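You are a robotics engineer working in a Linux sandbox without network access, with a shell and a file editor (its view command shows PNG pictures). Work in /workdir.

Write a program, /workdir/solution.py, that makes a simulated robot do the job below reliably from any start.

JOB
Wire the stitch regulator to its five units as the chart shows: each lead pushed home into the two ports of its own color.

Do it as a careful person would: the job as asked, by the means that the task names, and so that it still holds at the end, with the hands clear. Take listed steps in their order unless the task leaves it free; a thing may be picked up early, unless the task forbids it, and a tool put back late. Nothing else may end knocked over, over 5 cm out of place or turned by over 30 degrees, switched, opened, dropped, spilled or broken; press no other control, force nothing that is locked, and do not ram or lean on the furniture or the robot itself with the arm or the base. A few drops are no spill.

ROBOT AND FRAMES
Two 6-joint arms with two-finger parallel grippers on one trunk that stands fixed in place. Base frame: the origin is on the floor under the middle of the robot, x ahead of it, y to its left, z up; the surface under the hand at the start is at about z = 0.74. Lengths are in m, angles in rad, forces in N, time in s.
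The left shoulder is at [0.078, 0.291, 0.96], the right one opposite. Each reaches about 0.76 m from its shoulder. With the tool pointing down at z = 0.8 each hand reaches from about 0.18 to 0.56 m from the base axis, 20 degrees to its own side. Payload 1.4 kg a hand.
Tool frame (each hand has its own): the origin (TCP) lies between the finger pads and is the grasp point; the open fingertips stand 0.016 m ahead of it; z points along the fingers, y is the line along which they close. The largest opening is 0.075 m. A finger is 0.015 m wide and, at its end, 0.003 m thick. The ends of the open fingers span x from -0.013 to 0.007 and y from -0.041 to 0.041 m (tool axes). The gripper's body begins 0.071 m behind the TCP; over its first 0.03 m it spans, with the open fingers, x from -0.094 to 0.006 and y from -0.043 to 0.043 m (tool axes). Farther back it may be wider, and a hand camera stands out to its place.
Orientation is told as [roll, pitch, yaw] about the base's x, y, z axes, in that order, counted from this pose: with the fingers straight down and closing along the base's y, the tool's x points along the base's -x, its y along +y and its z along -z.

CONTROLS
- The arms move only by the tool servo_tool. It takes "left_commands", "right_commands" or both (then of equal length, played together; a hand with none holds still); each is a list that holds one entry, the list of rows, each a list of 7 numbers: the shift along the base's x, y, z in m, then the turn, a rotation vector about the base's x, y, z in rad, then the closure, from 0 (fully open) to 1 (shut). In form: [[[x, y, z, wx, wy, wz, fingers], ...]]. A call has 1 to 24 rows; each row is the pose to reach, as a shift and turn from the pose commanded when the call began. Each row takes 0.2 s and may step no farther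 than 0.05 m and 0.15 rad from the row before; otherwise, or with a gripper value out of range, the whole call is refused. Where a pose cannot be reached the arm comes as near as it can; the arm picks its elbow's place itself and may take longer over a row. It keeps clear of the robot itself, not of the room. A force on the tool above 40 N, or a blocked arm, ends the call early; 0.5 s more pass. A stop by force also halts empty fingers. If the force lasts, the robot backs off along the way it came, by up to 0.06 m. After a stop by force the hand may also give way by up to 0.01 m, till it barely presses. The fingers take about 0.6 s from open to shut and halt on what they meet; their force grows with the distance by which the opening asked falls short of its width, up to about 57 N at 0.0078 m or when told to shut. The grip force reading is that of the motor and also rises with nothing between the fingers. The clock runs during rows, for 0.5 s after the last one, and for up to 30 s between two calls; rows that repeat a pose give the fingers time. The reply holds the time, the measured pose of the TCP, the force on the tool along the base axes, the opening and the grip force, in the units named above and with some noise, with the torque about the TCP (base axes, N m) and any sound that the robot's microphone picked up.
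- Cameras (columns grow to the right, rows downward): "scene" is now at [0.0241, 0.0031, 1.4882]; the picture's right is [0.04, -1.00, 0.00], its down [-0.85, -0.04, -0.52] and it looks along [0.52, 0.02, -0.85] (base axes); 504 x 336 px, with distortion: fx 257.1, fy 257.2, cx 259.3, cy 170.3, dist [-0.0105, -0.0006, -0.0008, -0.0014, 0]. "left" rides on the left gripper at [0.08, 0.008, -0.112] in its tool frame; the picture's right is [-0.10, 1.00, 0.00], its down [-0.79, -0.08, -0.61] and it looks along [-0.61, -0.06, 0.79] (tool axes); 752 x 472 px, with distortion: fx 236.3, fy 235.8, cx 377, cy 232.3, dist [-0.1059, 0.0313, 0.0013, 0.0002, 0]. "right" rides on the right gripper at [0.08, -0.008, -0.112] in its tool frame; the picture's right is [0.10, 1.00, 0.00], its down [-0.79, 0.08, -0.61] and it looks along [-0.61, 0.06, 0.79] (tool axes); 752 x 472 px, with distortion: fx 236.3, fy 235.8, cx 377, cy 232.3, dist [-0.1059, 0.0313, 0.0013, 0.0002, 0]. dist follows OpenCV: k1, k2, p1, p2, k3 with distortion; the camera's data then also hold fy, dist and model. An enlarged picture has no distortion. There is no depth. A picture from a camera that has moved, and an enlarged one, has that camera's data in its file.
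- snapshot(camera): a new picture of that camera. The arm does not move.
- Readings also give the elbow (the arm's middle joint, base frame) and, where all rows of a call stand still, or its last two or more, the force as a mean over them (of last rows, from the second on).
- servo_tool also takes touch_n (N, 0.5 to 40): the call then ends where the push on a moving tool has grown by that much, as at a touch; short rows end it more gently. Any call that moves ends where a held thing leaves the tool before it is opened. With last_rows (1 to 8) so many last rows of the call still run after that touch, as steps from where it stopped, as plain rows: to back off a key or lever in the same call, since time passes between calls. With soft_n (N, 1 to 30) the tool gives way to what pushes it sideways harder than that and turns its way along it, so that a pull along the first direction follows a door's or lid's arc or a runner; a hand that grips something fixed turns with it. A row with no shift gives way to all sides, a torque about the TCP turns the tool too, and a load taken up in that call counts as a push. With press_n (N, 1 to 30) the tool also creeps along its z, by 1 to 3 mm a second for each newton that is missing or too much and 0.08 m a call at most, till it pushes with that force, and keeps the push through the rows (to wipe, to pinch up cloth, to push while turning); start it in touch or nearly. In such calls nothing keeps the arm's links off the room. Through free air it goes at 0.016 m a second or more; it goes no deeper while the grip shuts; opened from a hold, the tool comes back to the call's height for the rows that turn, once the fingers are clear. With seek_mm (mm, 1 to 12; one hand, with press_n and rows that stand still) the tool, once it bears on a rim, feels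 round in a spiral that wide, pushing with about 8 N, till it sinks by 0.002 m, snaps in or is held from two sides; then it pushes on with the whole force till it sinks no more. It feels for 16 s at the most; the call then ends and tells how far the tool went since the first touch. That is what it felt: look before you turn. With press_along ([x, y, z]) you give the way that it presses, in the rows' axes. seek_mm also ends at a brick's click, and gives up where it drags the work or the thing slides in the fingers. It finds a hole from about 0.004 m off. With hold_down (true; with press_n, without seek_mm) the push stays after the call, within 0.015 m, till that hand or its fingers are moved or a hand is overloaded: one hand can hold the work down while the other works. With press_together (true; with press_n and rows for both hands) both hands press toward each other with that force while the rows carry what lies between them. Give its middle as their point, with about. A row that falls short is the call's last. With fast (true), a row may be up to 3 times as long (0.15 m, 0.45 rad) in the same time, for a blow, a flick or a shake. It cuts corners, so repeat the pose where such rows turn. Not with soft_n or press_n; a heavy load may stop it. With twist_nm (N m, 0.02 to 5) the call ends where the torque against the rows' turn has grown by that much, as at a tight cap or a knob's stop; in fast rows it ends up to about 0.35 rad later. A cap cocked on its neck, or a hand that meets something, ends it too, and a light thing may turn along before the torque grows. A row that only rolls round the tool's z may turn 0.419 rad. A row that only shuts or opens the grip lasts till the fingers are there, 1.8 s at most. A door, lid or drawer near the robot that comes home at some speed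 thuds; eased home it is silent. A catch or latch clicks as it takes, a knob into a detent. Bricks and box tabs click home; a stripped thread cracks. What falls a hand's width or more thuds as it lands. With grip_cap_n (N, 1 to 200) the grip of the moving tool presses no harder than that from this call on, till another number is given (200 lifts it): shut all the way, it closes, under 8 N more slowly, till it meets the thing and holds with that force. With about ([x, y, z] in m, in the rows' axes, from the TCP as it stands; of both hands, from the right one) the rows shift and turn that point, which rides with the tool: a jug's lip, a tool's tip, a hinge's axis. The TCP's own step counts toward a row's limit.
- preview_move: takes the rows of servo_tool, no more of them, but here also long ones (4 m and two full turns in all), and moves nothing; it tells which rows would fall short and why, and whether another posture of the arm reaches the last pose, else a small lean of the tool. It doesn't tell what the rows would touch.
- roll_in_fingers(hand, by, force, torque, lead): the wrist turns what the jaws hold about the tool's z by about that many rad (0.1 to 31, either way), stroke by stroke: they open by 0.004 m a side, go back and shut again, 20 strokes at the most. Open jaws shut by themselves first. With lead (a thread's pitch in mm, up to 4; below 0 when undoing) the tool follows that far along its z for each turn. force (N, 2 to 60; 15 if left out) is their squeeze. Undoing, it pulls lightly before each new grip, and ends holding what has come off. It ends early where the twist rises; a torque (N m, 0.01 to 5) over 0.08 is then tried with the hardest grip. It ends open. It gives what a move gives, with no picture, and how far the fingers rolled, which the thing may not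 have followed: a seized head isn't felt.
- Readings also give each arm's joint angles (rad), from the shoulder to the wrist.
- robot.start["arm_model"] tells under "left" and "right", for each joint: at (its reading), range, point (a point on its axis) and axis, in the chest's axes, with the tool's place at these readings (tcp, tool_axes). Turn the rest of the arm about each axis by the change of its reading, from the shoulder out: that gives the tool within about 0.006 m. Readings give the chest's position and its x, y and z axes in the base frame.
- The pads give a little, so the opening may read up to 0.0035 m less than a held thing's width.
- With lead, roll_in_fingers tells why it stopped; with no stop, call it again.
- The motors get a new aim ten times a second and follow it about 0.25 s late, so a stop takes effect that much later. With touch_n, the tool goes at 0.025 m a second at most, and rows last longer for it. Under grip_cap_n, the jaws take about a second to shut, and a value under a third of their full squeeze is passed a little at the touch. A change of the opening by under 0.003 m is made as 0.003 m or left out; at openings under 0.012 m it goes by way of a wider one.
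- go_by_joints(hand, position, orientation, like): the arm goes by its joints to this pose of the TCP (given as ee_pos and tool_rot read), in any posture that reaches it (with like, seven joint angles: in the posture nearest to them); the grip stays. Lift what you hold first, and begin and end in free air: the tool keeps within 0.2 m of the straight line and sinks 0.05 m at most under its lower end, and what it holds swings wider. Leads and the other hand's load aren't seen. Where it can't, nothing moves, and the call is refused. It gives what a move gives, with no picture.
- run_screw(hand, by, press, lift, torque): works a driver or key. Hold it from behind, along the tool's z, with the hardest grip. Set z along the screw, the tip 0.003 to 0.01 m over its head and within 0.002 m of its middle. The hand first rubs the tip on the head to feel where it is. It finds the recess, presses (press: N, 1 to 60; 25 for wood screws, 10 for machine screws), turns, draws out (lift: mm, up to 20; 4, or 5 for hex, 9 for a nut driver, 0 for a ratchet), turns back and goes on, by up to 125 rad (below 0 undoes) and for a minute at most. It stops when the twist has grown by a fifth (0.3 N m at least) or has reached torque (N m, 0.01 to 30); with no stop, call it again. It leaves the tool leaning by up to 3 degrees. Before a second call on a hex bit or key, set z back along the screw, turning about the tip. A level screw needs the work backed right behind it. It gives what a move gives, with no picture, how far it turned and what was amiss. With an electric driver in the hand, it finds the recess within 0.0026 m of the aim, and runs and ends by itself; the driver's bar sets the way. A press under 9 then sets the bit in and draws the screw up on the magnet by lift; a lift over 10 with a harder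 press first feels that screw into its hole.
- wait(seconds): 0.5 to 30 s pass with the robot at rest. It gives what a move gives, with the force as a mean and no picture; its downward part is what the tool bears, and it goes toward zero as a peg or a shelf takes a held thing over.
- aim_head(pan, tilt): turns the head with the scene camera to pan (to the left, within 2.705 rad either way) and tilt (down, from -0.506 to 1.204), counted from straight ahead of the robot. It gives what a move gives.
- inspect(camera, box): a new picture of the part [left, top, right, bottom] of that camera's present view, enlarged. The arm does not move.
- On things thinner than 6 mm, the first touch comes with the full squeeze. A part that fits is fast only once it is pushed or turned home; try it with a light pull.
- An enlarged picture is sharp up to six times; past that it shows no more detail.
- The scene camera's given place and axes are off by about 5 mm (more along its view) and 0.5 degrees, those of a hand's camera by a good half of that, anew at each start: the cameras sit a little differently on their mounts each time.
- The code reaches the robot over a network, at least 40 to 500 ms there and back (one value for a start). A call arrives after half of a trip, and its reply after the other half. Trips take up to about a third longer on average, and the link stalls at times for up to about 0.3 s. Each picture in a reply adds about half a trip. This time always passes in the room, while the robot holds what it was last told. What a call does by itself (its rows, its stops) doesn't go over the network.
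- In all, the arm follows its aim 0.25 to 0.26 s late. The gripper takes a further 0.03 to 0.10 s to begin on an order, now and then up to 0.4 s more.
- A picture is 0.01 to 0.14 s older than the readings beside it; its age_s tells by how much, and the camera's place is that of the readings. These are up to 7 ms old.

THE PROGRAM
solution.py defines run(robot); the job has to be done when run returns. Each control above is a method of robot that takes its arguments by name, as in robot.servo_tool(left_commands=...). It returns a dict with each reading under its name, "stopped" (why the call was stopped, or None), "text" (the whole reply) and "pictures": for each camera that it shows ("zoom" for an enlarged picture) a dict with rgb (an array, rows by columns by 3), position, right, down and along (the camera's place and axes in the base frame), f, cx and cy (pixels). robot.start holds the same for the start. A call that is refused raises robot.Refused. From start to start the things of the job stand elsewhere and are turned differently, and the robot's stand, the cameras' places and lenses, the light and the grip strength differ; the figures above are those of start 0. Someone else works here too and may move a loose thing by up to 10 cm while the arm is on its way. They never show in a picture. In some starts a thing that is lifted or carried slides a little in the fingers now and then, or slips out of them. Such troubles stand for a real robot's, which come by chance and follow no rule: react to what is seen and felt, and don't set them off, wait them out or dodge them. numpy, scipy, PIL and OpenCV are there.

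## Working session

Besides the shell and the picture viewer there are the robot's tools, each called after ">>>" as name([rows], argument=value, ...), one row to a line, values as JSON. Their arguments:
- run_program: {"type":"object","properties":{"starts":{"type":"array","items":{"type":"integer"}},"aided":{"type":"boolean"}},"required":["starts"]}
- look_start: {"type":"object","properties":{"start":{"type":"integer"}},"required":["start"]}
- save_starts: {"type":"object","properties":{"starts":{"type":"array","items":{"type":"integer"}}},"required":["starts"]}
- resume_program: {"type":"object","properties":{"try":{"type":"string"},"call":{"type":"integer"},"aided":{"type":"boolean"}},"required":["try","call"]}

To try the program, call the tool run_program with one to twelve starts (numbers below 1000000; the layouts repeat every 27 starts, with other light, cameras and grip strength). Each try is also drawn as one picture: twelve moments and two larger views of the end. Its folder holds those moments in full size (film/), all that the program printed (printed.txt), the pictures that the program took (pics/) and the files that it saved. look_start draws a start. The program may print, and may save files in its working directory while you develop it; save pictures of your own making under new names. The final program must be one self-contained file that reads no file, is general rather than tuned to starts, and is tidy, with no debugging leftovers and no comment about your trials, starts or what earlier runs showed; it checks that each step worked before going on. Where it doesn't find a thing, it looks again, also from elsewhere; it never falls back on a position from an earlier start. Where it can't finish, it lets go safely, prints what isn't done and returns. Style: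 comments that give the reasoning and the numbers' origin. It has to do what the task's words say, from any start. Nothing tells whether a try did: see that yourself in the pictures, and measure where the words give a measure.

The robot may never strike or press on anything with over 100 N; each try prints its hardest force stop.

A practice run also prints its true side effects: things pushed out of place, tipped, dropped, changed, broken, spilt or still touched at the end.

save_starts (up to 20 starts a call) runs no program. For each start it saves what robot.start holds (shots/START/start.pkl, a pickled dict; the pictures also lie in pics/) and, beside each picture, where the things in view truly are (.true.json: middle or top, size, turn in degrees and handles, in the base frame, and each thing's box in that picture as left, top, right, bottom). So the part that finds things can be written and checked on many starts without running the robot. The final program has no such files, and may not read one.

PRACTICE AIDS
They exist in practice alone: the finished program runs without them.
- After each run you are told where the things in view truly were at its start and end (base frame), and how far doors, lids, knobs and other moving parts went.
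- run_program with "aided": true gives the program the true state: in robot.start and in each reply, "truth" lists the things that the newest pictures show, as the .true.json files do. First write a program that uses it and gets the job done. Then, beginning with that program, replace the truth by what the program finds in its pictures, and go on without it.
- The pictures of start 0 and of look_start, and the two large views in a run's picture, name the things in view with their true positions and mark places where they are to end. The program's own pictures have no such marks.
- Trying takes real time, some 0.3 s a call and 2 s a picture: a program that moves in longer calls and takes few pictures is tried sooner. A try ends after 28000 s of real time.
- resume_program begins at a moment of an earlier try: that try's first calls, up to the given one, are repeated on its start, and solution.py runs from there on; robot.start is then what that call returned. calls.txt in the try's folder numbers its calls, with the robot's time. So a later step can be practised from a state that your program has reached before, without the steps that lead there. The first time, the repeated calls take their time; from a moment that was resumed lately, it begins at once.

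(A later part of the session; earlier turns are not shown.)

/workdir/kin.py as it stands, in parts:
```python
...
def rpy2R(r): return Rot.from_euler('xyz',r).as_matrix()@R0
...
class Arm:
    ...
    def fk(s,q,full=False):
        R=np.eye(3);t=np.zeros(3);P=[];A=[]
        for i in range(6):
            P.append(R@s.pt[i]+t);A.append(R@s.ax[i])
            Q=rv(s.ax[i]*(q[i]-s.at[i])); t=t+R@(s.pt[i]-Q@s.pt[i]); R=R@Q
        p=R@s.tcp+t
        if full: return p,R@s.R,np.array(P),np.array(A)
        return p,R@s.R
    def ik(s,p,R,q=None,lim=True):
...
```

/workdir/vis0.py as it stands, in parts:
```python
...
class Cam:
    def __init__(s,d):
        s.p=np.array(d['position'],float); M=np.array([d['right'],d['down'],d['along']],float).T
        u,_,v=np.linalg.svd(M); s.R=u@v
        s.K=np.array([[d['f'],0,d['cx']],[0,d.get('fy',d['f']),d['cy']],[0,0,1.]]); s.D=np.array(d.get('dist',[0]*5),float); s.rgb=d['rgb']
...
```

```bash
cd /workdir; mkdir -p src; cat > src/a_geo.py <<'EOF'
import itertools

import cv2
import numpy as np
from scipy.ndimage import gaussian_filter1d, map_coordinates
from scipy.spatial.transform import Rotation

# ---------------------------------------------------------------------------
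# The things of the job, in metres, as measured in enlarged pictures.
# ---------------------------------------------------------------------------
TABLE = 0.74
# The units stand fixed in one row. Each port: its colour and its place along the row,
# counted to the left from the regulator's middle port.
PORTS = [("black", 0.335), ("yellow", 0.255), ("green", 0.178),
         ("black", 0.100), ("yellow", 0.050), ("green", 0.0), ("blue", -0.050), ("red", -0.100),
         ("blue", -0.205), ("red", -0.315)]
PORT_Z = TABLE + 0.038
PLATE = np.array([0.01505, 0.01355])        # half width and height of a port's plate, inside its white frame
COLOURS = ["black", "yellow", "green", "blue", "red"]

X, Y, Z = np.eye(3)
DOWN = np.diag([-1.0, 1.0, -1.0])           # the tool's axes at roll = pitch = yaw = 0


def turn(vector):
    return cv2.Rodrigues(np.asarray(vector, float))[0]


def turn_of(matrix):
    return Rotation.from_matrix(matrix).as_rotvec()


def unit(vector):
    return vector / np.linalg.norm(vector, axis=-1, keepdims=True)


def wrap(angle):
    return (angle + np.pi) % (2 * np.pi) - np.pi


class Pose:
    """A place p and axes R (as columns). Small changes are 6 numbers: a shift and a turn about p."""

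    def __init__(self, p, R):
        self.p, self.R = np.array(p, float), np.array(R, float)

    def __matmul__(self, other):
        return Pose(self.p + self.R @ other.p, self.R @ other.R)

    def __call__(self, points):
        return np.asarray(points) @ self.R.T + self.p

    def __sub__(self, other):
        return np.r_[self.p - other.p, turn_of(self.R @ other.R.T)]

    def __add__(self, change):
        return Pose(self.p + change[:3], turn(change[3:]) @ self.R)

    def shifted(self, shift):
        return Pose(self.p + shift, self.R)

    def inv(self):
        return Pose(-self.R.T @ self.p, self.R.T)

    def heading(self):
        return np.arctan2(self.R[1, 0], self.R[0, 0])


def level(p, heading):
    return Pose(p, turn(Z * heading))

EOF
cat > src/b_see.py <<'EOF'

# ---------------------------------------------------------------------------
# Pictures
# ---------------------------------------------------------------------------
class View:
    """A picture with its lens, and the camera's pose (axes: right, down, along)."""

    def __init__(self, picture):
        self.rgb = np.asarray(picture["rgb"])[..., :3]
        u, _, v = np.linalg.svd(np.array([picture["right"], picture["down"], picture["along"]], float).T)
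        self.told = self.pose = Pose(picture["position"], u @ v)
        self.f = np.array([picture["f"], picture.get("fy", picture["f"])], float)
        self.centre = np.array([picture["cx"], picture["cy"]]) - 0.5     # given from the pixels' corners
        self.dist = np.array(picture.get("dist", np.zeros(5)), float)
        self.maps = {}

    def project(self, points, pose=None):
        pose = pose or self.pose
        seen = (np.asarray(points) - pose.p) @ pose.R
        depth = np.maximum(seen[..., 2], 1e-3)
        a, b = seen[..., 0] / depth, seen[..., 1] / depth
        k1, k2, p1, p2, _ = self.dist
        r = a * a + b * b
        gain = 1 + r * (k1 + r * k2) if k2 >= 0 else 1 + k1 * np.minimum(r, 4) + k2 * np.minimum(r, 4) ** 2
        return np.stack([a * gain + 2 * p1 * a * b + p2 * (r + 2 * a * a),
                         b * gain + p1 * (r + 2 * b * b) + 2 * p2 * a * b], -1) * self.f + self.centre

    def inside(self, uv, margin=1):
        height, width = self.rgb.shape[:2]
        return ((uv > margin) & (uv < np.array([width, height]) - 1 - margin)).all(-1)

    def warp(self, image, points):
        uv = np.clip(self.project(points), -9, 9999).astype("f4")
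        return cv2.remap(image, uv[..., 0], uv[..., 1], cv2.INTER_LINEAR), self.inside(uv)

    def map(self, name):
        """'white': the weakest channel. A colour's name: 0 to 1, how much each pixel has that colour."""
        if name not in self.maps:
            rgb = cv2.GaussianBlur(self.rgb.astype("f4"), (0, 0), 0.6)
            r, g, b = np.moveaxis(rgb, 2, 0)
            top = rgb.max(2) + 8
            if name == "white":
                value = rgb.min(2)
            else:
                # Shares of the brightest channel, so that shade matters little. The table is slightly warm.
                share = {"yellow": lambda: np.minimum(g - b - 2 * np.maximum(g - r, 0), 3 * (g - 0.5 * r)) / top - 0.18,
                         "green": lambda: (g - np.maximum(r, b)) / top - 0.04,
                         "blue": lambda: (b - (r + g) / 2) / top - 0.06,
                         "red": lambda: (r - np.maximum(g, b) - np.abs(g - b)) / top - 0.12}[name]()
                value = np.clip(share / 0.3, 0, 1)
            self.maps[name] = value
        return self.maps[name]


def sample(image, uv):
    return map_coordinates(image, [uv[..., 1], uv[..., 0]], order=1, mode="nearest")


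def solve(residual, spread, information, start=None, steps=6):
    """Robust Gauss-Newton. residual(x) has errors of about spread, with outliers; x has the prior mean 0
    and the given information matrix. Returns x, the data's own information and the last residuals."""
    x = np.zeros(len(information)) if start is None else np.array(start, float)
    for _ in range(steps):
        r = residual(x)
        J = np.stack([residual(x + d) - r for d in np.eye(len(x)) * 1e-6], 1) / 1e-6
        weight = 1 / (spread ** 2 + r ** 2)
        H = J.T @ (J * weight[:, None])
        x = x - np.linalg.solve(H + information, J.T @ (weight * r) + information @ x)
    return x, H, residual(x)


def information_of(*deviations):
    return np.diag(1 / np.hstack(deviations) ** 2)


def strongest(profiles, offsets):
    """Where each profile peaks (between its samples, by a parabola), and how high."""
    rows = np.arange(len(profiles))
    k = profiles[:, 1:-1].argmax(1) + 1
    a, b, c = profiles[rows, k - 1], profiles[rows, k], profiles[rows, k + 1]
    between = np.clip(0.5 * (a - c) / np.minimum(a - 2 * b + c, -1e-9), -1, 1)
    return offsets[k] + between * (offsets[1] - offsets[0]), np.where((b >= a) & (b >= c), b, 0)


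# ---------------------------------------------------------------------------
# The row of ports. Its frame: origin in the regulator's middle port, x into the ports, y along the row.
# ---------------------------------------------------------------------------
def plate_spots(view, row, reach):
    """The middles of the coloured plates, each sought within reach of where it is expected."""
    step = 0.001
    span = np.arange(-reach - 0.02, reach + 0.02 + step / 2, step)
    a, b = np.abs(np.meshgrid(*[np.arange(-0.02, 0.02 + step / 2, step)] * 2))
    ring = ((a < PLATE[0]) & (b < PLATE[1]) & ((a > 0.006) | (b > 0.004))).astype("f4")
    pattern = ring / ring.sum() - (1 - ring) / (1 - ring).sum()
    points, spots = [], []
    for colour, along in PORTS:
        if colour == "black":
            continue
        ys, zs = np.meshgrid(span + along, span)
        flat, _ = view.warp(view.map(colour), row(np.stack([0 * ys, ys, zs], -1)))
        _, score, _, (i, k) = cv2.minMaxLoc(cv2.matchTemplate(flat, pattern, cv2.TM_CCORR))
        if score > 0.45:
            points.append(row([0, along, 0]))
            spots.append(view.project(row([0, along + i * step - reach, k * step - reach])))
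    return np.array(points), np.array(spots)


def frame_edges(view, row, pose, reach):
    """Points on the inner edge of the plates' white frames: the model's point, the pixel found for it
    and the edge's normal there. Only edges with the plate's colour inside and white outside count."""
    t = np.linspace(-0.85, 0.85, 8)
    sides = [((s, u), (s, 0)) for s in (-1, 1) for u in t] + [((u, s), (0, s)) for s in (-1, 1) for u in t]
    spot = np.array([[0, along + a * PLATE[0], b * PLATE[1]] for _, along in PORTS for (a, b), _ in sides])
    out = np.array([[0, a, b] for _ in PORTS for _, (a, b) in sides], float)
    port = np.repeat(np.arange(len(PORTS)), len(sides))
    offsets = np.arange(-reach, reach + 1e-9, 0.0001)
    uv = view.project(row(spot[:, None] + offsets[:, None] * out[:, None]), pose)
    white = view.map("white")
    found, rise = strongest(gaussian_filter1d(sample(white, uv), 2, axis=1, order=1), offsets)

    def pixel(shift):
        return view.project(row(spot + (found + shift)[:, None] * out), pose)

    edge, inner, line = pixel(0), pixel(-0.0017), pixel(0.0006)
    good = view.inside(uv).all(1) & (rise > 0) & (sample(white, line) > 1.25 * sample(white, inner) + 8)
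    good &= np.linalg.norm(edge - inner, axis=1) > 0.7
    colours = np.array([colour for colour, _ in PORTS])[port]
    for colour in COLOURS[1:]:
        has = sample(view.map(colour), inner) > 0.3
        good &= np.where(colours == colour, has, ~has | (colours != "black"))
    good &= (colours != "black") | (sample(white, pixel(0.0026)) < 0.8 * sample(white, line))
    tangent = view.project(row(spot + found[:, None] * out + 1e-3 * np.cross(out, X)), pose) - edge
    normal = unit(tangent[:, ::-1] * [1, -1] + 1e-9)
    return row(spot)[good], edge[good], normal[good], port[good]


def fit_row(view, row, covariance, reach=0.0):
    """The camera's pose as the ports show it. Returns the change of view.pose, the picture's information
    on it and the number of edge points that fit at each port; None if too little of the row is seen."""
    prior = np.linalg.inv(covariance)
    change = np.zeros(6)
    if reach:
        points, spots = plate_spots(view, row, reach)
        if len(points):
            pixel = view.f[0] / np.linalg.norm(points - view.pose.p, axis=1)
            change, _, _ = solve(lambda x: ((view.project(points, view.pose + x) - spots) / pixel[:, None]).ravel(),
                                 0.002, prior, steps=12)
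    for band in (0.005, 0.003, 0.0015, 0.0012):
        points, edge, normal, port = frame_edges(view, row, view.pose + change, band)
        if len(points) < 16:
            return None
        spread = max(0.35, 0.12 * band * view.f[0] / np.linalg.norm(points - view.pose.p, axis=1).min())
        change, information, error = solve(
            lambda x: ((view.project(points, view.pose + x) - edge) * normal).sum(1), spread, prior, change, 4)
    fits = np.bincount(port[np.abs(error) < 0.8], minlength=len(PORTS))
    return (change, information, fits) if fits.sum() >= 16 else None

EOF
cat > dev.py <<'EOF'
import glob, json, pickle, os
for _f in sorted(glob.glob('/workdir/src/[a-y]_*.py')): exec(compile(open(_f).read(),_f,'exec'))
np.set_printoptions(precision=4,suppress=True,linewidth=200)
def loadpic(f):
    d=json.load(open(f[:-4]+'.json')); d['rgb']=cv2.imread(f)[:,:,::-1].copy(); return d
def load(f): return View(loadpic(f))
def piclog(run):
    L=pickle.load(open(f'runs/{run}/log.pkl','rb')); fs=[f for f in sorted(glob.glob(f'runs/{run}/pics/*.png'),key=lambda f:int(os.path.basename(f).split('_')[0])) if not os.path.basename(f).startswith('000')]
    return list(zip(fs,[l for l in L if l[1] in ('snapshot','inspect')]))
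EOF
cat > an2.py <<'EOF'
from dev import *
import kin, time
for run,st,row in (('006_start0',0,level([0.546,0.05,PORT_Z],0)),('006_start4',4,level([0.546,0.05,PORT_Z],0))):
    out=[]
    for f,l in piclog(run):
        h=l[2]['camera']; v=load(f); t=time.time()
        r=fit_row(v,row,np.diag([0.015]*3+[0.06]*3)**2,0.04)
        if r is None: print(f,'none'); continue
        c,H,n=r; sd=np.sqrt(np.diag(np.linalg.inv(H+np.eye(6))))
        print(f[5:],(c[:3]*1e3).round(1),np.degrees(c[3:]).round(2),n,(sd[:3]*1e3).round(1),np.degrees(sd[3:]).round(2),round(time.time()-t,2))
        if n.sum()>40: out.append((h,l[4][h],v.told.p,v.told.R,c,H))
    pickle.dump(out,open(f'/tmp/cal{st}.pkl','wb'))
EOF
python3 an2.py
```

```text
006_start0/pics/005_left.png [10.5 -3.3  3.1] [ 1.01  4.9  -0.68] [ 4 17 32 26  2  0  0  0  0  0] [1.  0.7 1.1] [0.1  0.34 0.11] 0.14
006_start0/pics/007_left.png [13.9 -1.3 13. ] [ 1.74  5.43 -0.24] [ 0 12 25  0  0 26 28 26 24  0] [1.4 0.4 1.6] [0.05 0.39 0.06] 0.12
006_start0/pics/010_left.png [11.   2.3  2.7] [ 2.31  4.4  -0.54] [ 0 10 28  1 30 32 32 28  0  0] [0.8 0.4 0.8] [0.06 0.25 0.05] 0.12
006_start0/pics/012_left.png [12.2  6.6 11.3] [ 3.62  4.37 -0.31] [ 0  0 32 16 31  7 15 29 28  0] [1.  0.4 1.1] [0.05 0.29 0.05] 0.12
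006_start0/pics/016_left.png [ 9.8  2.4 -5.2] [ 3.49  2.82 -0.5 ] [ 0  0  6  3 31 32 29 16  0  0] [0.7 0.7 0.7] [0.11 0.26 0.15] 0.12
006_start0/pics/022_left.png [3.7 4.7 5.1] [ 2.33  5.33 -0.51] [ 0 23 32 10 24 18 14 11  7  0] [0.8 0.4 1. ] [0.05 0.3  0.08] 0.12
006_start0/pics/026_left.png [11.4  4.6  0.5] [ 3.61  3.42 -0.16] [ 0  0  2  7 23 11 27 32 32  0] [1.1 0.6 1.5] [0.07 0.37 0.09] 0.12
006_start0/pics/030_left.png [ 7.9 -0.9 11.8] [ 1.48  6.79 -0.34] [31 32 18  5 10 10  0  0  0  0] [1.3 1.  1.7] [0.1  0.44 0.16] 0.12
006_start0/pics/032_left.png [6.1 6.1 7.9] [ 2.6   5.22 -0.16] [ 0 28 32  3  0 10 18 15  5  0] [1.  0.4 1.3] [0.05 0.34 0.07] 0.12
006_start0/pics/036_left.png [ 9.8 -3.1  4.2] [ 1.78  4.51 -0.65] [ 4 22  0 17 32 31 10  0  0  0] [0.9 0.4 1. ] [0.07 0.3  0.06] 0.12
006_start0/pics/038_left.png [12.7 -4.5  7.9] [2.11 5.58 0.38] [ 1  0 32 20 32  0  0  0  0  0] [1.4 1.8 2. ] [0.17 0.43 0.27] 0.12
006_start0/pics/042_left.png [12.2  7.3  1.9] [ 3.98  3.18 -0.26] [ 0  0  0  5 18 29  2 32 32 21] [1.2 0.6 2.3] [0.05 0.47 0.09] 0.12
006_start0/pics/104_zoom.png [ 1.5  3.5 -3.3] [ 2.75  2.86 -0.03] [ 0  0 21 12  7 32 15  0  0  0] [0.3 0.3 0.7] [0.03 0.22 0.07] 0.14
006_start0/pics/107_zoom.png [ 1.9  3.6 -3. ] [2.72 2.93 0.02] [ 0  0 21 16 18 32 15  0  0  0] [0.3 0.3 0.7] [0.03 0.2  0.07] 0.13
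006_start0/pics/114_right.png [ 4.3 -9.   7.2] [1.46 3.69 0.14] [ 0  0  1  3 11 19 10 31 32  0] [1.7 1.4 2.7] [0.12 0.59 0.24] 0.13
006_start0/pics/116_right.png [ 6.9  0.7 13. ] [ 1.63  3.42 -0.95] [ 2  8 26  1 24 30  5  0 32  9] [2.  0.5 3.4] [0.05 0.62 0.07] 0.12
006_start0/pics/120_right.png [ 6.4 -3.8 13.7] [ 2.12  3.91 -0.41] [ 0  0  0  0  2  7 14 27 25 32] [2.3 1.6 3.2] [0.13 0.63 0.25] 0.12
006_start0/pics/125_right.png [ 6.7 -1.1  2.8] [ 1.43  2.21 -1.6 ] [ 0  0  0 17 32 32 32 28 32 25] [0.7 0.3 1.1] [0.04 0.27 0.04] 0.12
006_start0/pics/128_right.png [13.3 -2.  17.9] [ 2.17  3.61 -1.02] [ 0  0  0  4 27 32 30 32  0 32] [1.4 0.7 2.2] [0.06 0.42 0.1 ] 0.12
006_start0/pics/132_right.png [10.1 -2.5  1.9] [ 1.16  1.76 -2.12] [ 0  0  0  0 32 32 31 32 13  7] [0.6 0.4 0.5] [0.07 0.19 0.06] 0.12
006_start0/pics/134_right.png [ 8.4 -1.9  8.9] [ 1.17  3.75 -1.36] [ 0 32 31  9 31  8 19 32 19  0] [1.1 0.4 1.9] [0.04 0.41 0.05] 0.12
006_start0/pics/137_right.png [ 3.6 -2.3  6.2] [ 1.65  2.94 -0.5 ] [ 0  0  5  0  4  0 27 32 17 32] [1.3 0.9 1.9] [0.09 0.46 0.14] 0.12
006_start0/pics/139_right.png [-0.8 -5.8 -3.3] [ 1.96  1.3  -1.12] [ 0  0  0  0  0  0  0  0 32 28] [1.  1.3 1.1] [0.17 0.31 0.21] 0.12
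006_start0/pics/141_right.png [ 2.3 -9.1  4.1] [ 1.48  3.02 -0.17] [ 0  0  3  2 14 17  0 32 32  0] [1.4 1.2 2.4] [0.1  0.51 0.19] 0.12
006_start0/pics/144_right.png [ 8.5  0.  15.1] [ 1.35  4.54 -1.21] [ 0  0  0  0  9 21 28 32  0 32] [1.7 1.3 2.7] [0.1  0.54 0.17] 0.12
006_start0/pics/146_right.png [6.7 0.3 7.1] [ 2.23  1.79 -1.08] [ 0  0  0  0 17 32 31 32 28 32] [1.  0.5 1.3] [0.06 0.31 0.07] 0.13
006_start0/pics/151_zoom.png [-1.5 -1.3 -3.5] [ 1.72  0.39 -0.48] [ 0  0  0  0  0  0 19 32 21  0] [0.4 0.6 0.9] [0.06 0.24 0.13] 0.13
006_start0/pics/154_zoom.png [-1.3 -1.5 -3.3] [ 1.74  0.46 -0.47] [ 0  0  0  0  0  0 19 32 32  0] [0.4 0.5 0.8] [0.05 0.23 0.12] 0.12
006_start0/pics/163_right.png [-2.3 -8.8 -4. ] [ 1.44  1.89 -0.72] [ 0  0  0  0  8 32 31 32  0  0] [1.1 0.3 0.7] [0.12 0.25 0.16] 0.12
006_start0/pics/165_right.png [-3.4 -8.6 -4.4] [ 1.35  1.57 -0.85] [ 0  0  0  0  6 29 32 32  0  0] [1.1 0.3 0.8] [0.13 0.25 0.17] 0.12
006_start4/pics/005_left.png [8.4 3.4 2.4] [-1.12  6.36 -3.38] [ 5 12 32 23  5  0  0  0  0  0] [1.1 0.6 1.3] [0.1  0.38 0.1 ] 0.12
006_start4/pics/007_left.png [21.6  6.6 15.3] [-0.1   8.24 -2.76] [ 0 29 28  0  0 15 25 19 21  0] [1.3 0.5 1.4] [0.06 0.36 0.07] 0.12
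006_start4/pics/010_left.png [13.9  9.8  2.1] [ 0.92  7.   -3.17] [ 0  7 26  6 31 32 29 28  0  0] [0.8 0.5 0.8] [0.06 0.24 0.07] 0.12
006_start4/pics/012_left.png [25.7 11.5  4.4] [ 3.22  6.52 -3.38] [ 0  0 24 17 32 12 11 27 23  0] [0.9 0.4 1. ] [0.05 0.28 0.05] 0.12
006_start4/pics/016_left.png [10.4  7.5 -6. ] [ 3.    7.66 -1.82] [ 0  0  7  0 32 31 26 13  0  0] [0.8 0.7 0.8] [0.12 0.28 0.17] 0.12
006_start4/pics/022_left.png [16.9  7.  -0.5] [ 2.23  5.43 -3.96] [ 0 16 32  5 18 13 13  9  1  0] [0.8 0.6 1.1] [0.07 0.34 0.12] 0.13
006_start4/pics/026_left.png [16.4 12.3  1.4] [ 3.22  7.38 -2.66] [ 0  0  1  2 29 15 20 32 32  0] [1.  0.7 1.4] [0.07 0.35 0.1 ] 0.12
006_start4/pics/031_left.png [19.3  4.6  6.7] [ 0.97  7.09 -3.87] [28 32 18  3 11  4  0  0  0  0] [1.2 1.  1.5] [0.11 0.42 0.18] 0.12
006_start4/pics/033_left.png [18.1  4.4  0.5] [ 2.71  5.1  -2.85] [ 0 17 32  1 12 14 10  7  3  0] [1.1 0.7 1.4] [0.09 0.39 0.13] 0.12
006_start4/pics/037_left.png [10.6  6.2  3.1] [-0.34  6.2  -3.56] [ 4 24  0 10 32 32 15  0  0  0] [0.9 0.5 1. ] [0.07 0.29 0.07] 0.12
006_start4/pics/039_left.png [13.5 -3.3 12. ] [ 0.63  8.39 -1.59] [ 0  0 30 11 29  4  0  0  0  0] [1.6 1.7 2.2] [0.15 0.47 0.25] 0.12
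006_start4/pics/043_left.png [18.3 14.7  4.9] [ 4.33  7.61 -2.54] [ 0  0  0  1 21 29 12 20 32 21] [1.3 0.6 2.3] [0.05 0.48 0.09] 0.12
006_start4/pics/104_zoom.png [10.1 13.5 -7.3] [ 3.25  4.56 -3.35] [ 0  0 17 15  7 32 15  0  0  0] [0.3 0.2 0.7] [0.03 0.22 0.06] 0.13
006_start4/pics/106_zoom.png [10.1 13.4 -7.3] [ 3.25  4.56 -3.36] [ 0  0 17 16 14 32 15  0  0  0] [0.3 0.3 0.7] [0.03 0.2  0.06] 0.12
006_start4/pics/114_right.png [ 0.2 -2.9 12.4] [ 2.61  4.57 -2.95] [ 0  0  0  0  7  7  6 32 32  6] [1.6 0.9 2.8] [0.08 0.6  0.14] 0.12
006_start4/pics/116_right.png [ 9.7  8.  21.2] [ 2.35  3.95 -3.78] [ 1  0 16  0 18 11 16  0 31  9] [2.2 0.7 3.6] [0.07 0.66 0.08] 0.12
006_start4/pics/120_right.png [ 4.6  1.6 22.6] [ 1.97  5.6  -3.57] [ 0  0  0  0  0  1  6 12 25 32] [2.8 2.3 3.7] [0.18 0.72 0.35] 0.12
006_start4/pics/125_right.png [10.9  6.8  8. ] [ 2.34  1.55 -4.15] [ 0  0  0 14 31 32 32 32 28  6] [0.8 0.5 1.1] [0.06 0.28 0.07] 0.13
006_start4/pics/128_right.png [13.8  6.3 24. ] [ 1.34  4.05 -4.02] [ 0  0  0  1 30 25 29 32  0 30] [1.5 0.7 2.3] [0.07 0.43 0.1 ] 0.12
006_start4/pics/132_right.png [12.6  3.6  4.1] [ 1.14  0.91 -4.59] [ 0  0  0  0 32 32 32 32 12  0] [0.6 0.5 0.5] [0.09 0.2  0.07] 0.12
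006_start4/pics/135_right.png [12.8  6.7 19.4] [ 2.36  4.5  -4.16] [ 0 27 30  3 31 15 21 32 20  0] [1.1 0.4 1.7] [0.04 0.37 0.06] 0.12
006_start4/pics/137_right.png [ 4.5  3.6 13.5] [ 2.52  4.25 -3.35] [ 0  0  0  0  7  0 23 29 21 32] [1.5 1.  2.1] [0.1  0.49 0.15] 0.12
006_start4/pics/139_right.png [-4.2 -4.5  1. ] [ 1.58  1.65 -3.66] [ 0  0  0  0  0  4  0  0 32 32] [1.2 1.5 1.2] [0.18 0.34 0.24] 0.12
006_start4/pics/142_right.png [ 1.7 -3.  15.6] [ 2.26  4.9  -3.09] [ 0  0  0  0 13 10  4 32 32  0] [1.6 1.7 2.5] [0.14 0.54 0.26] 0.12
006_start4/pics/144_right.png [ 7.5  1.7 23.5] [ 2.12  5.49 -3.34] [ 0  0  0  0  4  7 29 30  4 31] [1.8 1.7 2.9] [0.13 0.57 0.23] 0.12
006_start4/pics/146_right.png [10.5  6.2 12.4] [ 1.79  2.73 -3.84] [ 0  0  0  0  8 29 32 32 32 32] [1.  0.5 1.3] [0.06 0.31 0.08] 0.13
006_start4/pics/152_zoom.png [-3.7  6.8 -3. ] [ 2.87 -0.05 -3.48] [ 0  0  0  0  0  0 20 32 24  0] [0.4 0.6 0.9] [0.06 0.24 0.13] 0.12
006_start4/pics/154_zoom.png [-3.9  6.9 -3.1] [ 2.84 -0.06 -3.41] [ 0  0  0  0  0  0 20 32 32  0] [0.4 0.5 0.8] [0.05 0.23 0.12] 0.12
006_start4/pics/163_right.png [-10.6  -5.9  -0.7] [ 0.34  2.87 -3.61] [ 0  0  0  0  1 25 32 32  0  0] [1.3 0.4 0.9] [0.16 0.28 0.22] 0.12
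006_start4/pics/166_right.png [-10.2  -5.7  -0.3] [ 0.28  3.02 -3.58] [ 0  0  0  0  1 23 32 32  0  0] [1.3 0.4 0.9] [0.16 0.27 0.22] 0.12
```

```bash
cd /workdir; python3 - <<'EOF'
s=open('src/b_see.py').read()
s=s.replace("""    normal = unit(tangent[:, ::-1] * [1, -1] + 1e-9)
""","""    normal = unit(tangent[:, ::-1] * [1, -1] + 1e-9)
    normal *= np.sign((normal * (edge - inner)).sum(1, keepdims=True))
""")
a=s.index("    for band in (0.005"); 
s=s[:a]+'''    # Blur draws the thin frame's inner edge inward; that shift, in pixels, is fitted as a seventh number.
    prior, change = block_diag(prior, 4.0), np.r_[change, 0]
    for band in (0.005, 0.003, 0.0015, 0.0012):
        points, edge, normal, port = frame_edges(view, row, view.pose + change[:6], band)
        if len(points) < 16:
            return None
        spread = max(0.35, 0.12 * band * view.f[0] / np.linalg.norm(points - view.pose.p, axis=1).min())
        change, H, error = solve(lambda x: ((view.project(points, view.pose + x[:6]) - edge) * normal).sum(1) - x[6],
                                 spread, prior, change, 4)
    fits = np.bincount(port[np.abs(error) < 0.8], minlength=len(PORTS))
    information = H[:6, :6] - np.outer(H[:6, 6], H[6, :6]) / (H[6, 6] + prior[6, 6])
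    fit_row.b = change[6]
    return (change[:6], information, fits) if fits.sum() >= 16 else None

'''
open('src/b_see.py','w').write(s)
s=open('src/a_geo.py').read()
s=s.replace("from scipy.ndimage","from scipy.linalg import block_diag\nfrom scipy.ndimage")
open('src/a_geo.py','w').write(s)
EOF
python3 - <<'EOF'
from dev import *
row=level([0.546,0.05,PORT_Z],0)
for f,l in piclog('005_start0')[:-1]:
        h=l[2]['camera']; v=load(f)
        r=fit_row(v,row,np.diag([0.015]*3+[0.06]*3)**2,0.04)
        if r is None: continue
        c,H,n=r; sd=np.sqrt(np.diag(np.linalg.inv(H+np.eye(6))))
        print(f[5:],(c[:3]*1e3).round(1),np.degrees(c[3:]).round(2),n,(sd[:3]*1e3).round(1),np.degrees(sd[3:]).round(2),round(fit_row.b,2))
EOF
python3 an2.py | head -14
```

```text
005_start0/pics/006_left.png [ 0.5 -3.2 -2.3] [ 1.37  3.25 -0.15] [31 32 24 22 32 32 30 31  2  0] [0.5 0.1 1. ] [0.02 0.3  0.03] 0.35
005_start0/pics/007_zoom.png [ 0.9 -3.  -1.1] [ 1.36  3.6  -0.18] [16 32 23 15  0  0  0  0  0  0] [0.6 0.3 1.2] [0.03 0.34 0.06] -0.06
005_start0/pics/010_left.png [ 1.4  2.2 -2.1] [2.24 3.12 0.01] [29 32 17 18  2 30 32 32 32  0] [0.4 0.1 1. ] [0.02 0.29 0.02] 0.26
005_start0/pics/011_zoom.png [-3.1  2.4  7.1] [2.26 0.31 0.04] [0 2 5 4 1 5 0 0 0 0] [1.6 0.5 3.6] [0.06 1.01 0.1 ] -0.08
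005_start0/pics/015_left.png [ 2.9  5.7 -3.3] [ 3.21  2.46 -0.06] [20 32 32 14 24 32 12 24 32 32] [0.4 0.1 0.9] [0.01 0.25 0.01] 0.3
005_start0/pics/016_zoom.png [ 3.   5.8 -3.2] [ 3.2   2.51 -0.1 ] [ 0  0  0 14 23 32 12 15  0  0] [0.5 0.3 1.1] [0.04 0.33 0.07] -0.06
005_start0/pics/022_left.png [ 7.1 -3.6  3.5] [ 0.79  3.24 -0.57] [ 0  0  0 10 23 22 21 22 26  0] [3.  0.5 3.8] [0.08 0.75 0.18] 0.29
005_start0/pics/029_left.png [ 5.1 -0.6  2. ] [ 2.02  2.55 -0.39] [25  0  0 10  2 28 32 32 24  0] [0.7 0.2 1.1] [0.02 0.33 0.03] 0.33
005_start0/pics/037_left.png [ 7.   4.6 -5.6] [ 4.06  0.57 -0.42] [ 2 28 32  7  9  0  0  0  0 31] [1.  0.5 2.6] [0.03 0.52 0.06] 0.45
005_start0/pics/044_right.png [ 1.  -2.5 -4.6] [ 2.23 -0.91 -1.66] [ 0  0  0  4 11 31 31 32  5 18] [1.1 0.4 1.9] [0.06 0.45 0.1 ] 0.31
005_start0/pics/050_right.png [-1.  -2.5 -3.9] [ 2.31 -0.38 -0.43] [ 0  0  0 12 31 32 30 32  8 32] [0.6 0.2 1.2] [0.03 0.34 0.04] 0.29
005_start0/pics/051_zoom.png [-0.9 -2.6 -2.3] [ 2.27  0.05 -0.45] [ 0  0  0  0  0  0  0  0  8 32] [0.9 2.  2.1] [0.21 0.55 0.44] -0.11
005_start0/pics/055_right.png [-1.1 -3.4 -4. ] [ 1.97  0.09 -0.55] [ 0  0 31 13 31 32 30 19 32 32] [0.5 0.1 1.1] [0.02 0.32 0.02] 0.28
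005_start0/pics/056_zoom.png [-0.5 -3.4 -2.8] [ 1.96  0.45 -0.55] [ 0  0  0  0  0  0  0 19 32 13] [0.5 0.3 1.3] [0.03 0.36 0.06] -0.08
005_start0/pics/059_right.png [ 0.2 -3.1 -3.5] [ 1.54  1.03 -0.7 ] [ 1 32 32 19 32 18 21 32 32 32] [0.4 0.1 1. ] [0.01 0.29 0.02] 0.28
005_start0/pics/060_zoom.png [-0.  -3.2 -3.8] [ 1.53  0.93 -0.71] [ 0  0  0  0  0 18 19 32 19  0] [0.5 0.3 1.1] [0.03 0.33 0.06] -0.07
006_start0/pics/005_left.png [ 7.2 -3.2 -0.8] [ 1.03  3.75 -0.68] [ 5 17 32 25  2  0  0  0  0  0] [1.2 0.6 1.4] [0.09 0.4  0.09] 0.12
006_start0/pics/007_left.png [ 4.1 -0.8 -1.4] [ 1.65  2.19 -0.29] [ 0 12 27  0  0 26 28 27 26  0] [1.3 0.3 1.8] [0.04 0.41 0.05] 0.12
006_start0/pics/010_left.png [ 5.9  2.  -3.1] [ 2.36  2.7  -0.43] [ 1 10 28  2 30 32 32 28  0  0] [0.9 0.3 1. ] [0.05 0.3  0.05] 0.12
006_start0/pics/012_left.png [5.8 6.  3.3] [ 3.71  2.32 -0.17] [ 0  0 32 20 31  7 15 30 28  0] [1.1 0.3 1.3] [0.04 0.34 0.04] 0.12
006_start0/pics/016_left.png [  5.6   2.6 -10.2] [ 3.46  1.02 -0.52] [ 0  0  7  6 30 32 32 16  0  0] [0.9 0.6 1. ] [0.1  0.34 0.13] 0.12
006_start0/pics/022_left.png [-0.2  3.8 -0.6] [ 2.45  3.67 -0.28] [ 0 23 32  7 24 19 14 12  7  0] [1.2 0.5 1.9] [0.06 0.53 0.1 ] 0.12
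006_start0/pics/026_left.png [ 6.6  4.7 -6.9] [ 3.62  1.65 -0.13] [ 0  0  2 10 23 10 27 32 32  0] [1.3 0.5 1.9] [0.06 0.46 0.08] 0.12
006_start0/pics/030_left.png [ 3.  -0.5  3.7] [ 1.48  4.81 -0.39] [32 32 20  4 12 10  0  0  0  0] [1.5 0.9 2.4] [0.1  0.6  0.16] 0.12
006_start0/pics/032_left.png [3.1 6.  3.4] [ 2.64  4.08 -0.12] [ 0 28 32  3  0 10 18 15  5  0] [1.4 0.4 2.1] [0.05 0.52 0.07] 0.12
006_start0/pics/036_left.png [ 7.1 -2.9  1.1] [ 1.7   3.62 -0.64] [ 6 22  0 15 32 32 10  0  0  0] [1.  0.4 1.1] [0.06 0.33 0.05] 0.12
006_start0/pics/038_left.png [ 7.5 -5.6 -1.4] [2.15 3.7  0.57] [ 1  0 32 20 32  0  0  0  0  0] [1.7 1.8 2.8] [0.16 0.58 0.27] 0.12
006_start0/pics/042_left.png [ 6.7  8.3 -9.1] [ 3.89  0.96 -0.34] [ 0  0  1  6 18 27  2 32 32 21] [1.4 0.5 2.8] [0.04 0.57 0.07] 0.12
006_start0/pics/104_zoom.png [ 1.8  3.5 -2.8] [ 2.75  3.03 -0.03] [ 0  0 21 12  7 32 15  0  0  0] [0.4 0.3 1. ] [0.03 0.29 0.07] 0.12
006_start0/pics/107_zoom.png [ 2.1  3.6 -2.4] [2.72 3.11 0.01] [ 0  0 21 16 18 32 15  0  0  0] [0.4 0.3 0.9] [0.03 0.25 0.06] 0.12
```

```bash
cd /workdir; cat > an3.py <<'EOF'
from dev import *
import kin
from scipy.optimize import least_squares
for st in (0,4):
    d=pickle.load(open(f'shots/{st}/start.pkl','rb')); A={h:kin.Arm(d['arm_model'][h]) for h in ('left','right')}
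    D=pickle.load(open(f'/tmp/cal{st}.pkl','rb'))
    obs=[]
    for h,s,tp,tR,c,H in D:
        T=Pose(s[0],kin.rpy2R(s[1])); q=A[h].ik(T.p,T.R,np.array(s[2])[kin.J],lim=False)[0]
        p,R,P,Ax=A[h].fk(q,True); told=Pose(tp,tR)
        com=[(1,(P[1]+P[2])/2,1.2),(2,(P[2]+P[3])/2,1.0),(3,P[4],0.45),(4,P[5],0.4),(5,T([-0.035,0,-0.11]),0.8)]
        tau=np.array([sum(np.cross(c_-P[j],[0,0,-9.81*m])@Ax[j] for l,c_,m in com if l>=j) for j in range(6)])
        Jc=np.vstack([np.cross(Ax,tp-P).T,Ax.T])
        C=np.linalg.inv(H+np.eye(6))+np.diag([0.0005]*3+[0.001]*3)**2
        obs.append((h,q,tau,Jc,told,told+c,np.linalg.cholesky(np.linalg.inv(C)).T,T))
    for mode in ('off','flex','flex+lash'):
        def res(x,raw=False):
            R=[]
            row=level([0.546+x[0],0.05+x[1],PORT_Z],x[2]); row0=level([0.546,0.05,PORT_Z],0)
            for h,q,tau,Jc,told,meas,W,T in obs:
                y=x[3:27] if h=='left' else x[27:]
                dq=y[:6]+('flex' in mode)*y[6:12]*tau+('lash' in mode)*y[12:18]*np.tanh(tau/0.1)
                pred=(told+Jc@dq); pred=pred+np.r_[T.R@y[18:21],T.R@y[21:24]]
                e=meas-(row0@row.inv()@pred)
                R.append(e if raw else W@e)
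            if raw: return np.array(R)
            s=np.r_[[0.02]*6,[0.005]*3,[0.03]*3,[0.02]*6,[0.003]*3,[0.005]*3]
            return np.r_[np.ravel(R),x[3:]/np.r_[s,s]]
        r=least_squares(res,np.zeros(51),x_scale=0.01); e=res(r.x,True)
        print(st,mode,'cost',round(r.cost*2/len(obs),1),'rms',(e[:,:3].std(0)*1e3).round(1),np.degrees(e[:,3:].std(0)).round(2),'row',r.x[:3])
        if mode!='off':
          for y in (r.x[3:27],r.x[27:]): print('   off',(y[:6]*1e3).round(0),'flex',(y[6:12]*1e3).round(1),'lash',(y[12:18]*1e3).round(0),'cam',(y[18:]*1e3).round(1))
    print(np.array([o[2] for o in obs[:14]]).round(2).T)
EOF
python3 an3.py
```

```text
0 off cost 20.0 rms [1.7 1.5 3.2] [0.13 0.65 0.26] row [-0.0131  0.0143  0.0292]
0 flex cost 15.2 rms [1.8 1.4 3.3] [0.14 0.63 0.27] row [-0.014   0.013   0.0265]
   off [-15. -13.  -8.  39.  22.   2.] flex [ 0.   0.9  7.7  5.8 -3.3 10. ] lash [-0.  0. -0. -0.  0. -0.] cam [ 0.5 -1.8 -2.4  1.1  2.2 -0.5]
   off [  9. -15. -16. -15. -37.  11.] flex [-0.   1.3  7.8  0.1 15.1  2.2] lash [-0.  0.  0.  0.  0.  0.] cam [ 0.2  2.  -3.1  2.6 -1.5 -0.6]
0 flex+lash cost 15.0 rms [1.8 1.4 3.3] [0.14 0.63 0.26] row [-0.014   0.0131  0.0266]
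   off [-15.  -7.  -4.  39.  22.   2.] flex [ 0.   0.8  7.8  5.9 -6.4  8.5] lash [ 0. -7. -4.  0.  0. 38.] cam [ 0.6 -1.8 -2.4  0.9  2.1 -0.4]
   off [  9.  -8.  -9. -19. -37.  11.] flex [-0.   1.3  8.   0.1  9.   2.2] lash [ 0. -8. -9.  5.  2. 10.] cam [ 0.2  2.  -2.9  2.6 -1.9 -0.6]
[[ 0.    0.    0.    0.    0.    0.    0.    0.    0.    0.    0.    0.    0.    0.  ]
 [ 7.89  8.49  9.66 10.93 11.09  7.99 10.74  7.17  7.34  9.04  5.93 10.61  9.99  9.98]
 [ 4.96  4.94  5.28  5.52  5.13  5.45  5.43  5.44  5.55  5.1   5.03  5.42  5.33  5.33]
 [ 0.27  0.15  0.3   0.37 -0.08  0.92  0.26  0.8   0.84  0.25  0.31  0.28  0.92  0.92]
 [-0.02  0.01 -0.01 -0.01 -0.22  0.1  -0.12  0.09  0.08  0.01 -0.07 -0.2  -0.09 -0.09]
 [ 0.    0.   -0.    0.   -0.   -0.   -0.   -0.   -0.   -0.    0.   -0.   -0.   -0.  ]]
4 off cost 20.1 rms [1.5 1.5 2.6] [0.15 0.56 0.29] row [-0.0116  0.0184  0.0354]
4 flex cost 15.2 rms [1.6 1.4 2.5] [0.15 0.52 0.3 ] row [-0.0126  0.019   0.0359]
   off [-39. -12. -17.  49. -14. -56.] flex [ 0.   1.8  7.2  8.  -1.2 12.3] lash [-0. -0.  0.  0. -0.  0.] cam [-1.5  0.2  4.2  0.6 10.   3.6]
   off [ 28. -12.   2. -31. -18.  63.] flex [-0.   0.7  3.5  2.7 27.6  2.9] lash [0. 0. 0. 0. 0. 0.] cam [ 2.4  0.7 -0.8  3.9  0.9  3.2]
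4 flex+lash cost 14.8 rms [1.6 1.4 2.6] [0.14 0.53 0.29] row [-0.0128  0.0192  0.0364]
   off [-39.  -6. -10.  49. -15. -57.] flex [ 0.   1.7  8.1  8.2  9.4 10. ] lash [  0.  -6. -10.  -2.  -2.  44.] cam [-1.4  0.1  4.1  0.  10.5  3.5]
   off [ 28.  -6.   2. -24. -17.  62.] flex [-0.   0.6  3.3  3.6 16.2  2.3] lash [-0. -6.  2. -7.  3. 10.] cam [ 2.4  0.8 -0.7  3.8  0.6  3.1]
[[ 0.    0.    0.    0.    0.    0.    0.    0.    0.    0.    0.    0.    0.    0.  ]
 [ 7.85  8.49  9.67 10.87 11.1   7.9  10.7   7.08  7.32  9.08  5.83 10.52  9.98  9.99]
 [ 4.96  4.94  5.29  5.52  5.11  5.43  5.43  5.45  5.58  5.11  5.06  5.4   5.33  5.33]
 [ 0.28  0.15  0.31  0.39 -0.09  0.92  0.25  0.82  0.86  0.25  0.31  0.28  0.92  0.92]
 [-0.02  0.   -0.01 -0.02 -0.22  0.1  -0.12  0.09  0.09  0.01 -0.07 -0.2  -0.09 -0.09]
 [-0.    0.   -0.    0.    0.   -0.    0.   -0.   -0.   -0.    0.    0.   -0.   -0.  ]]
```

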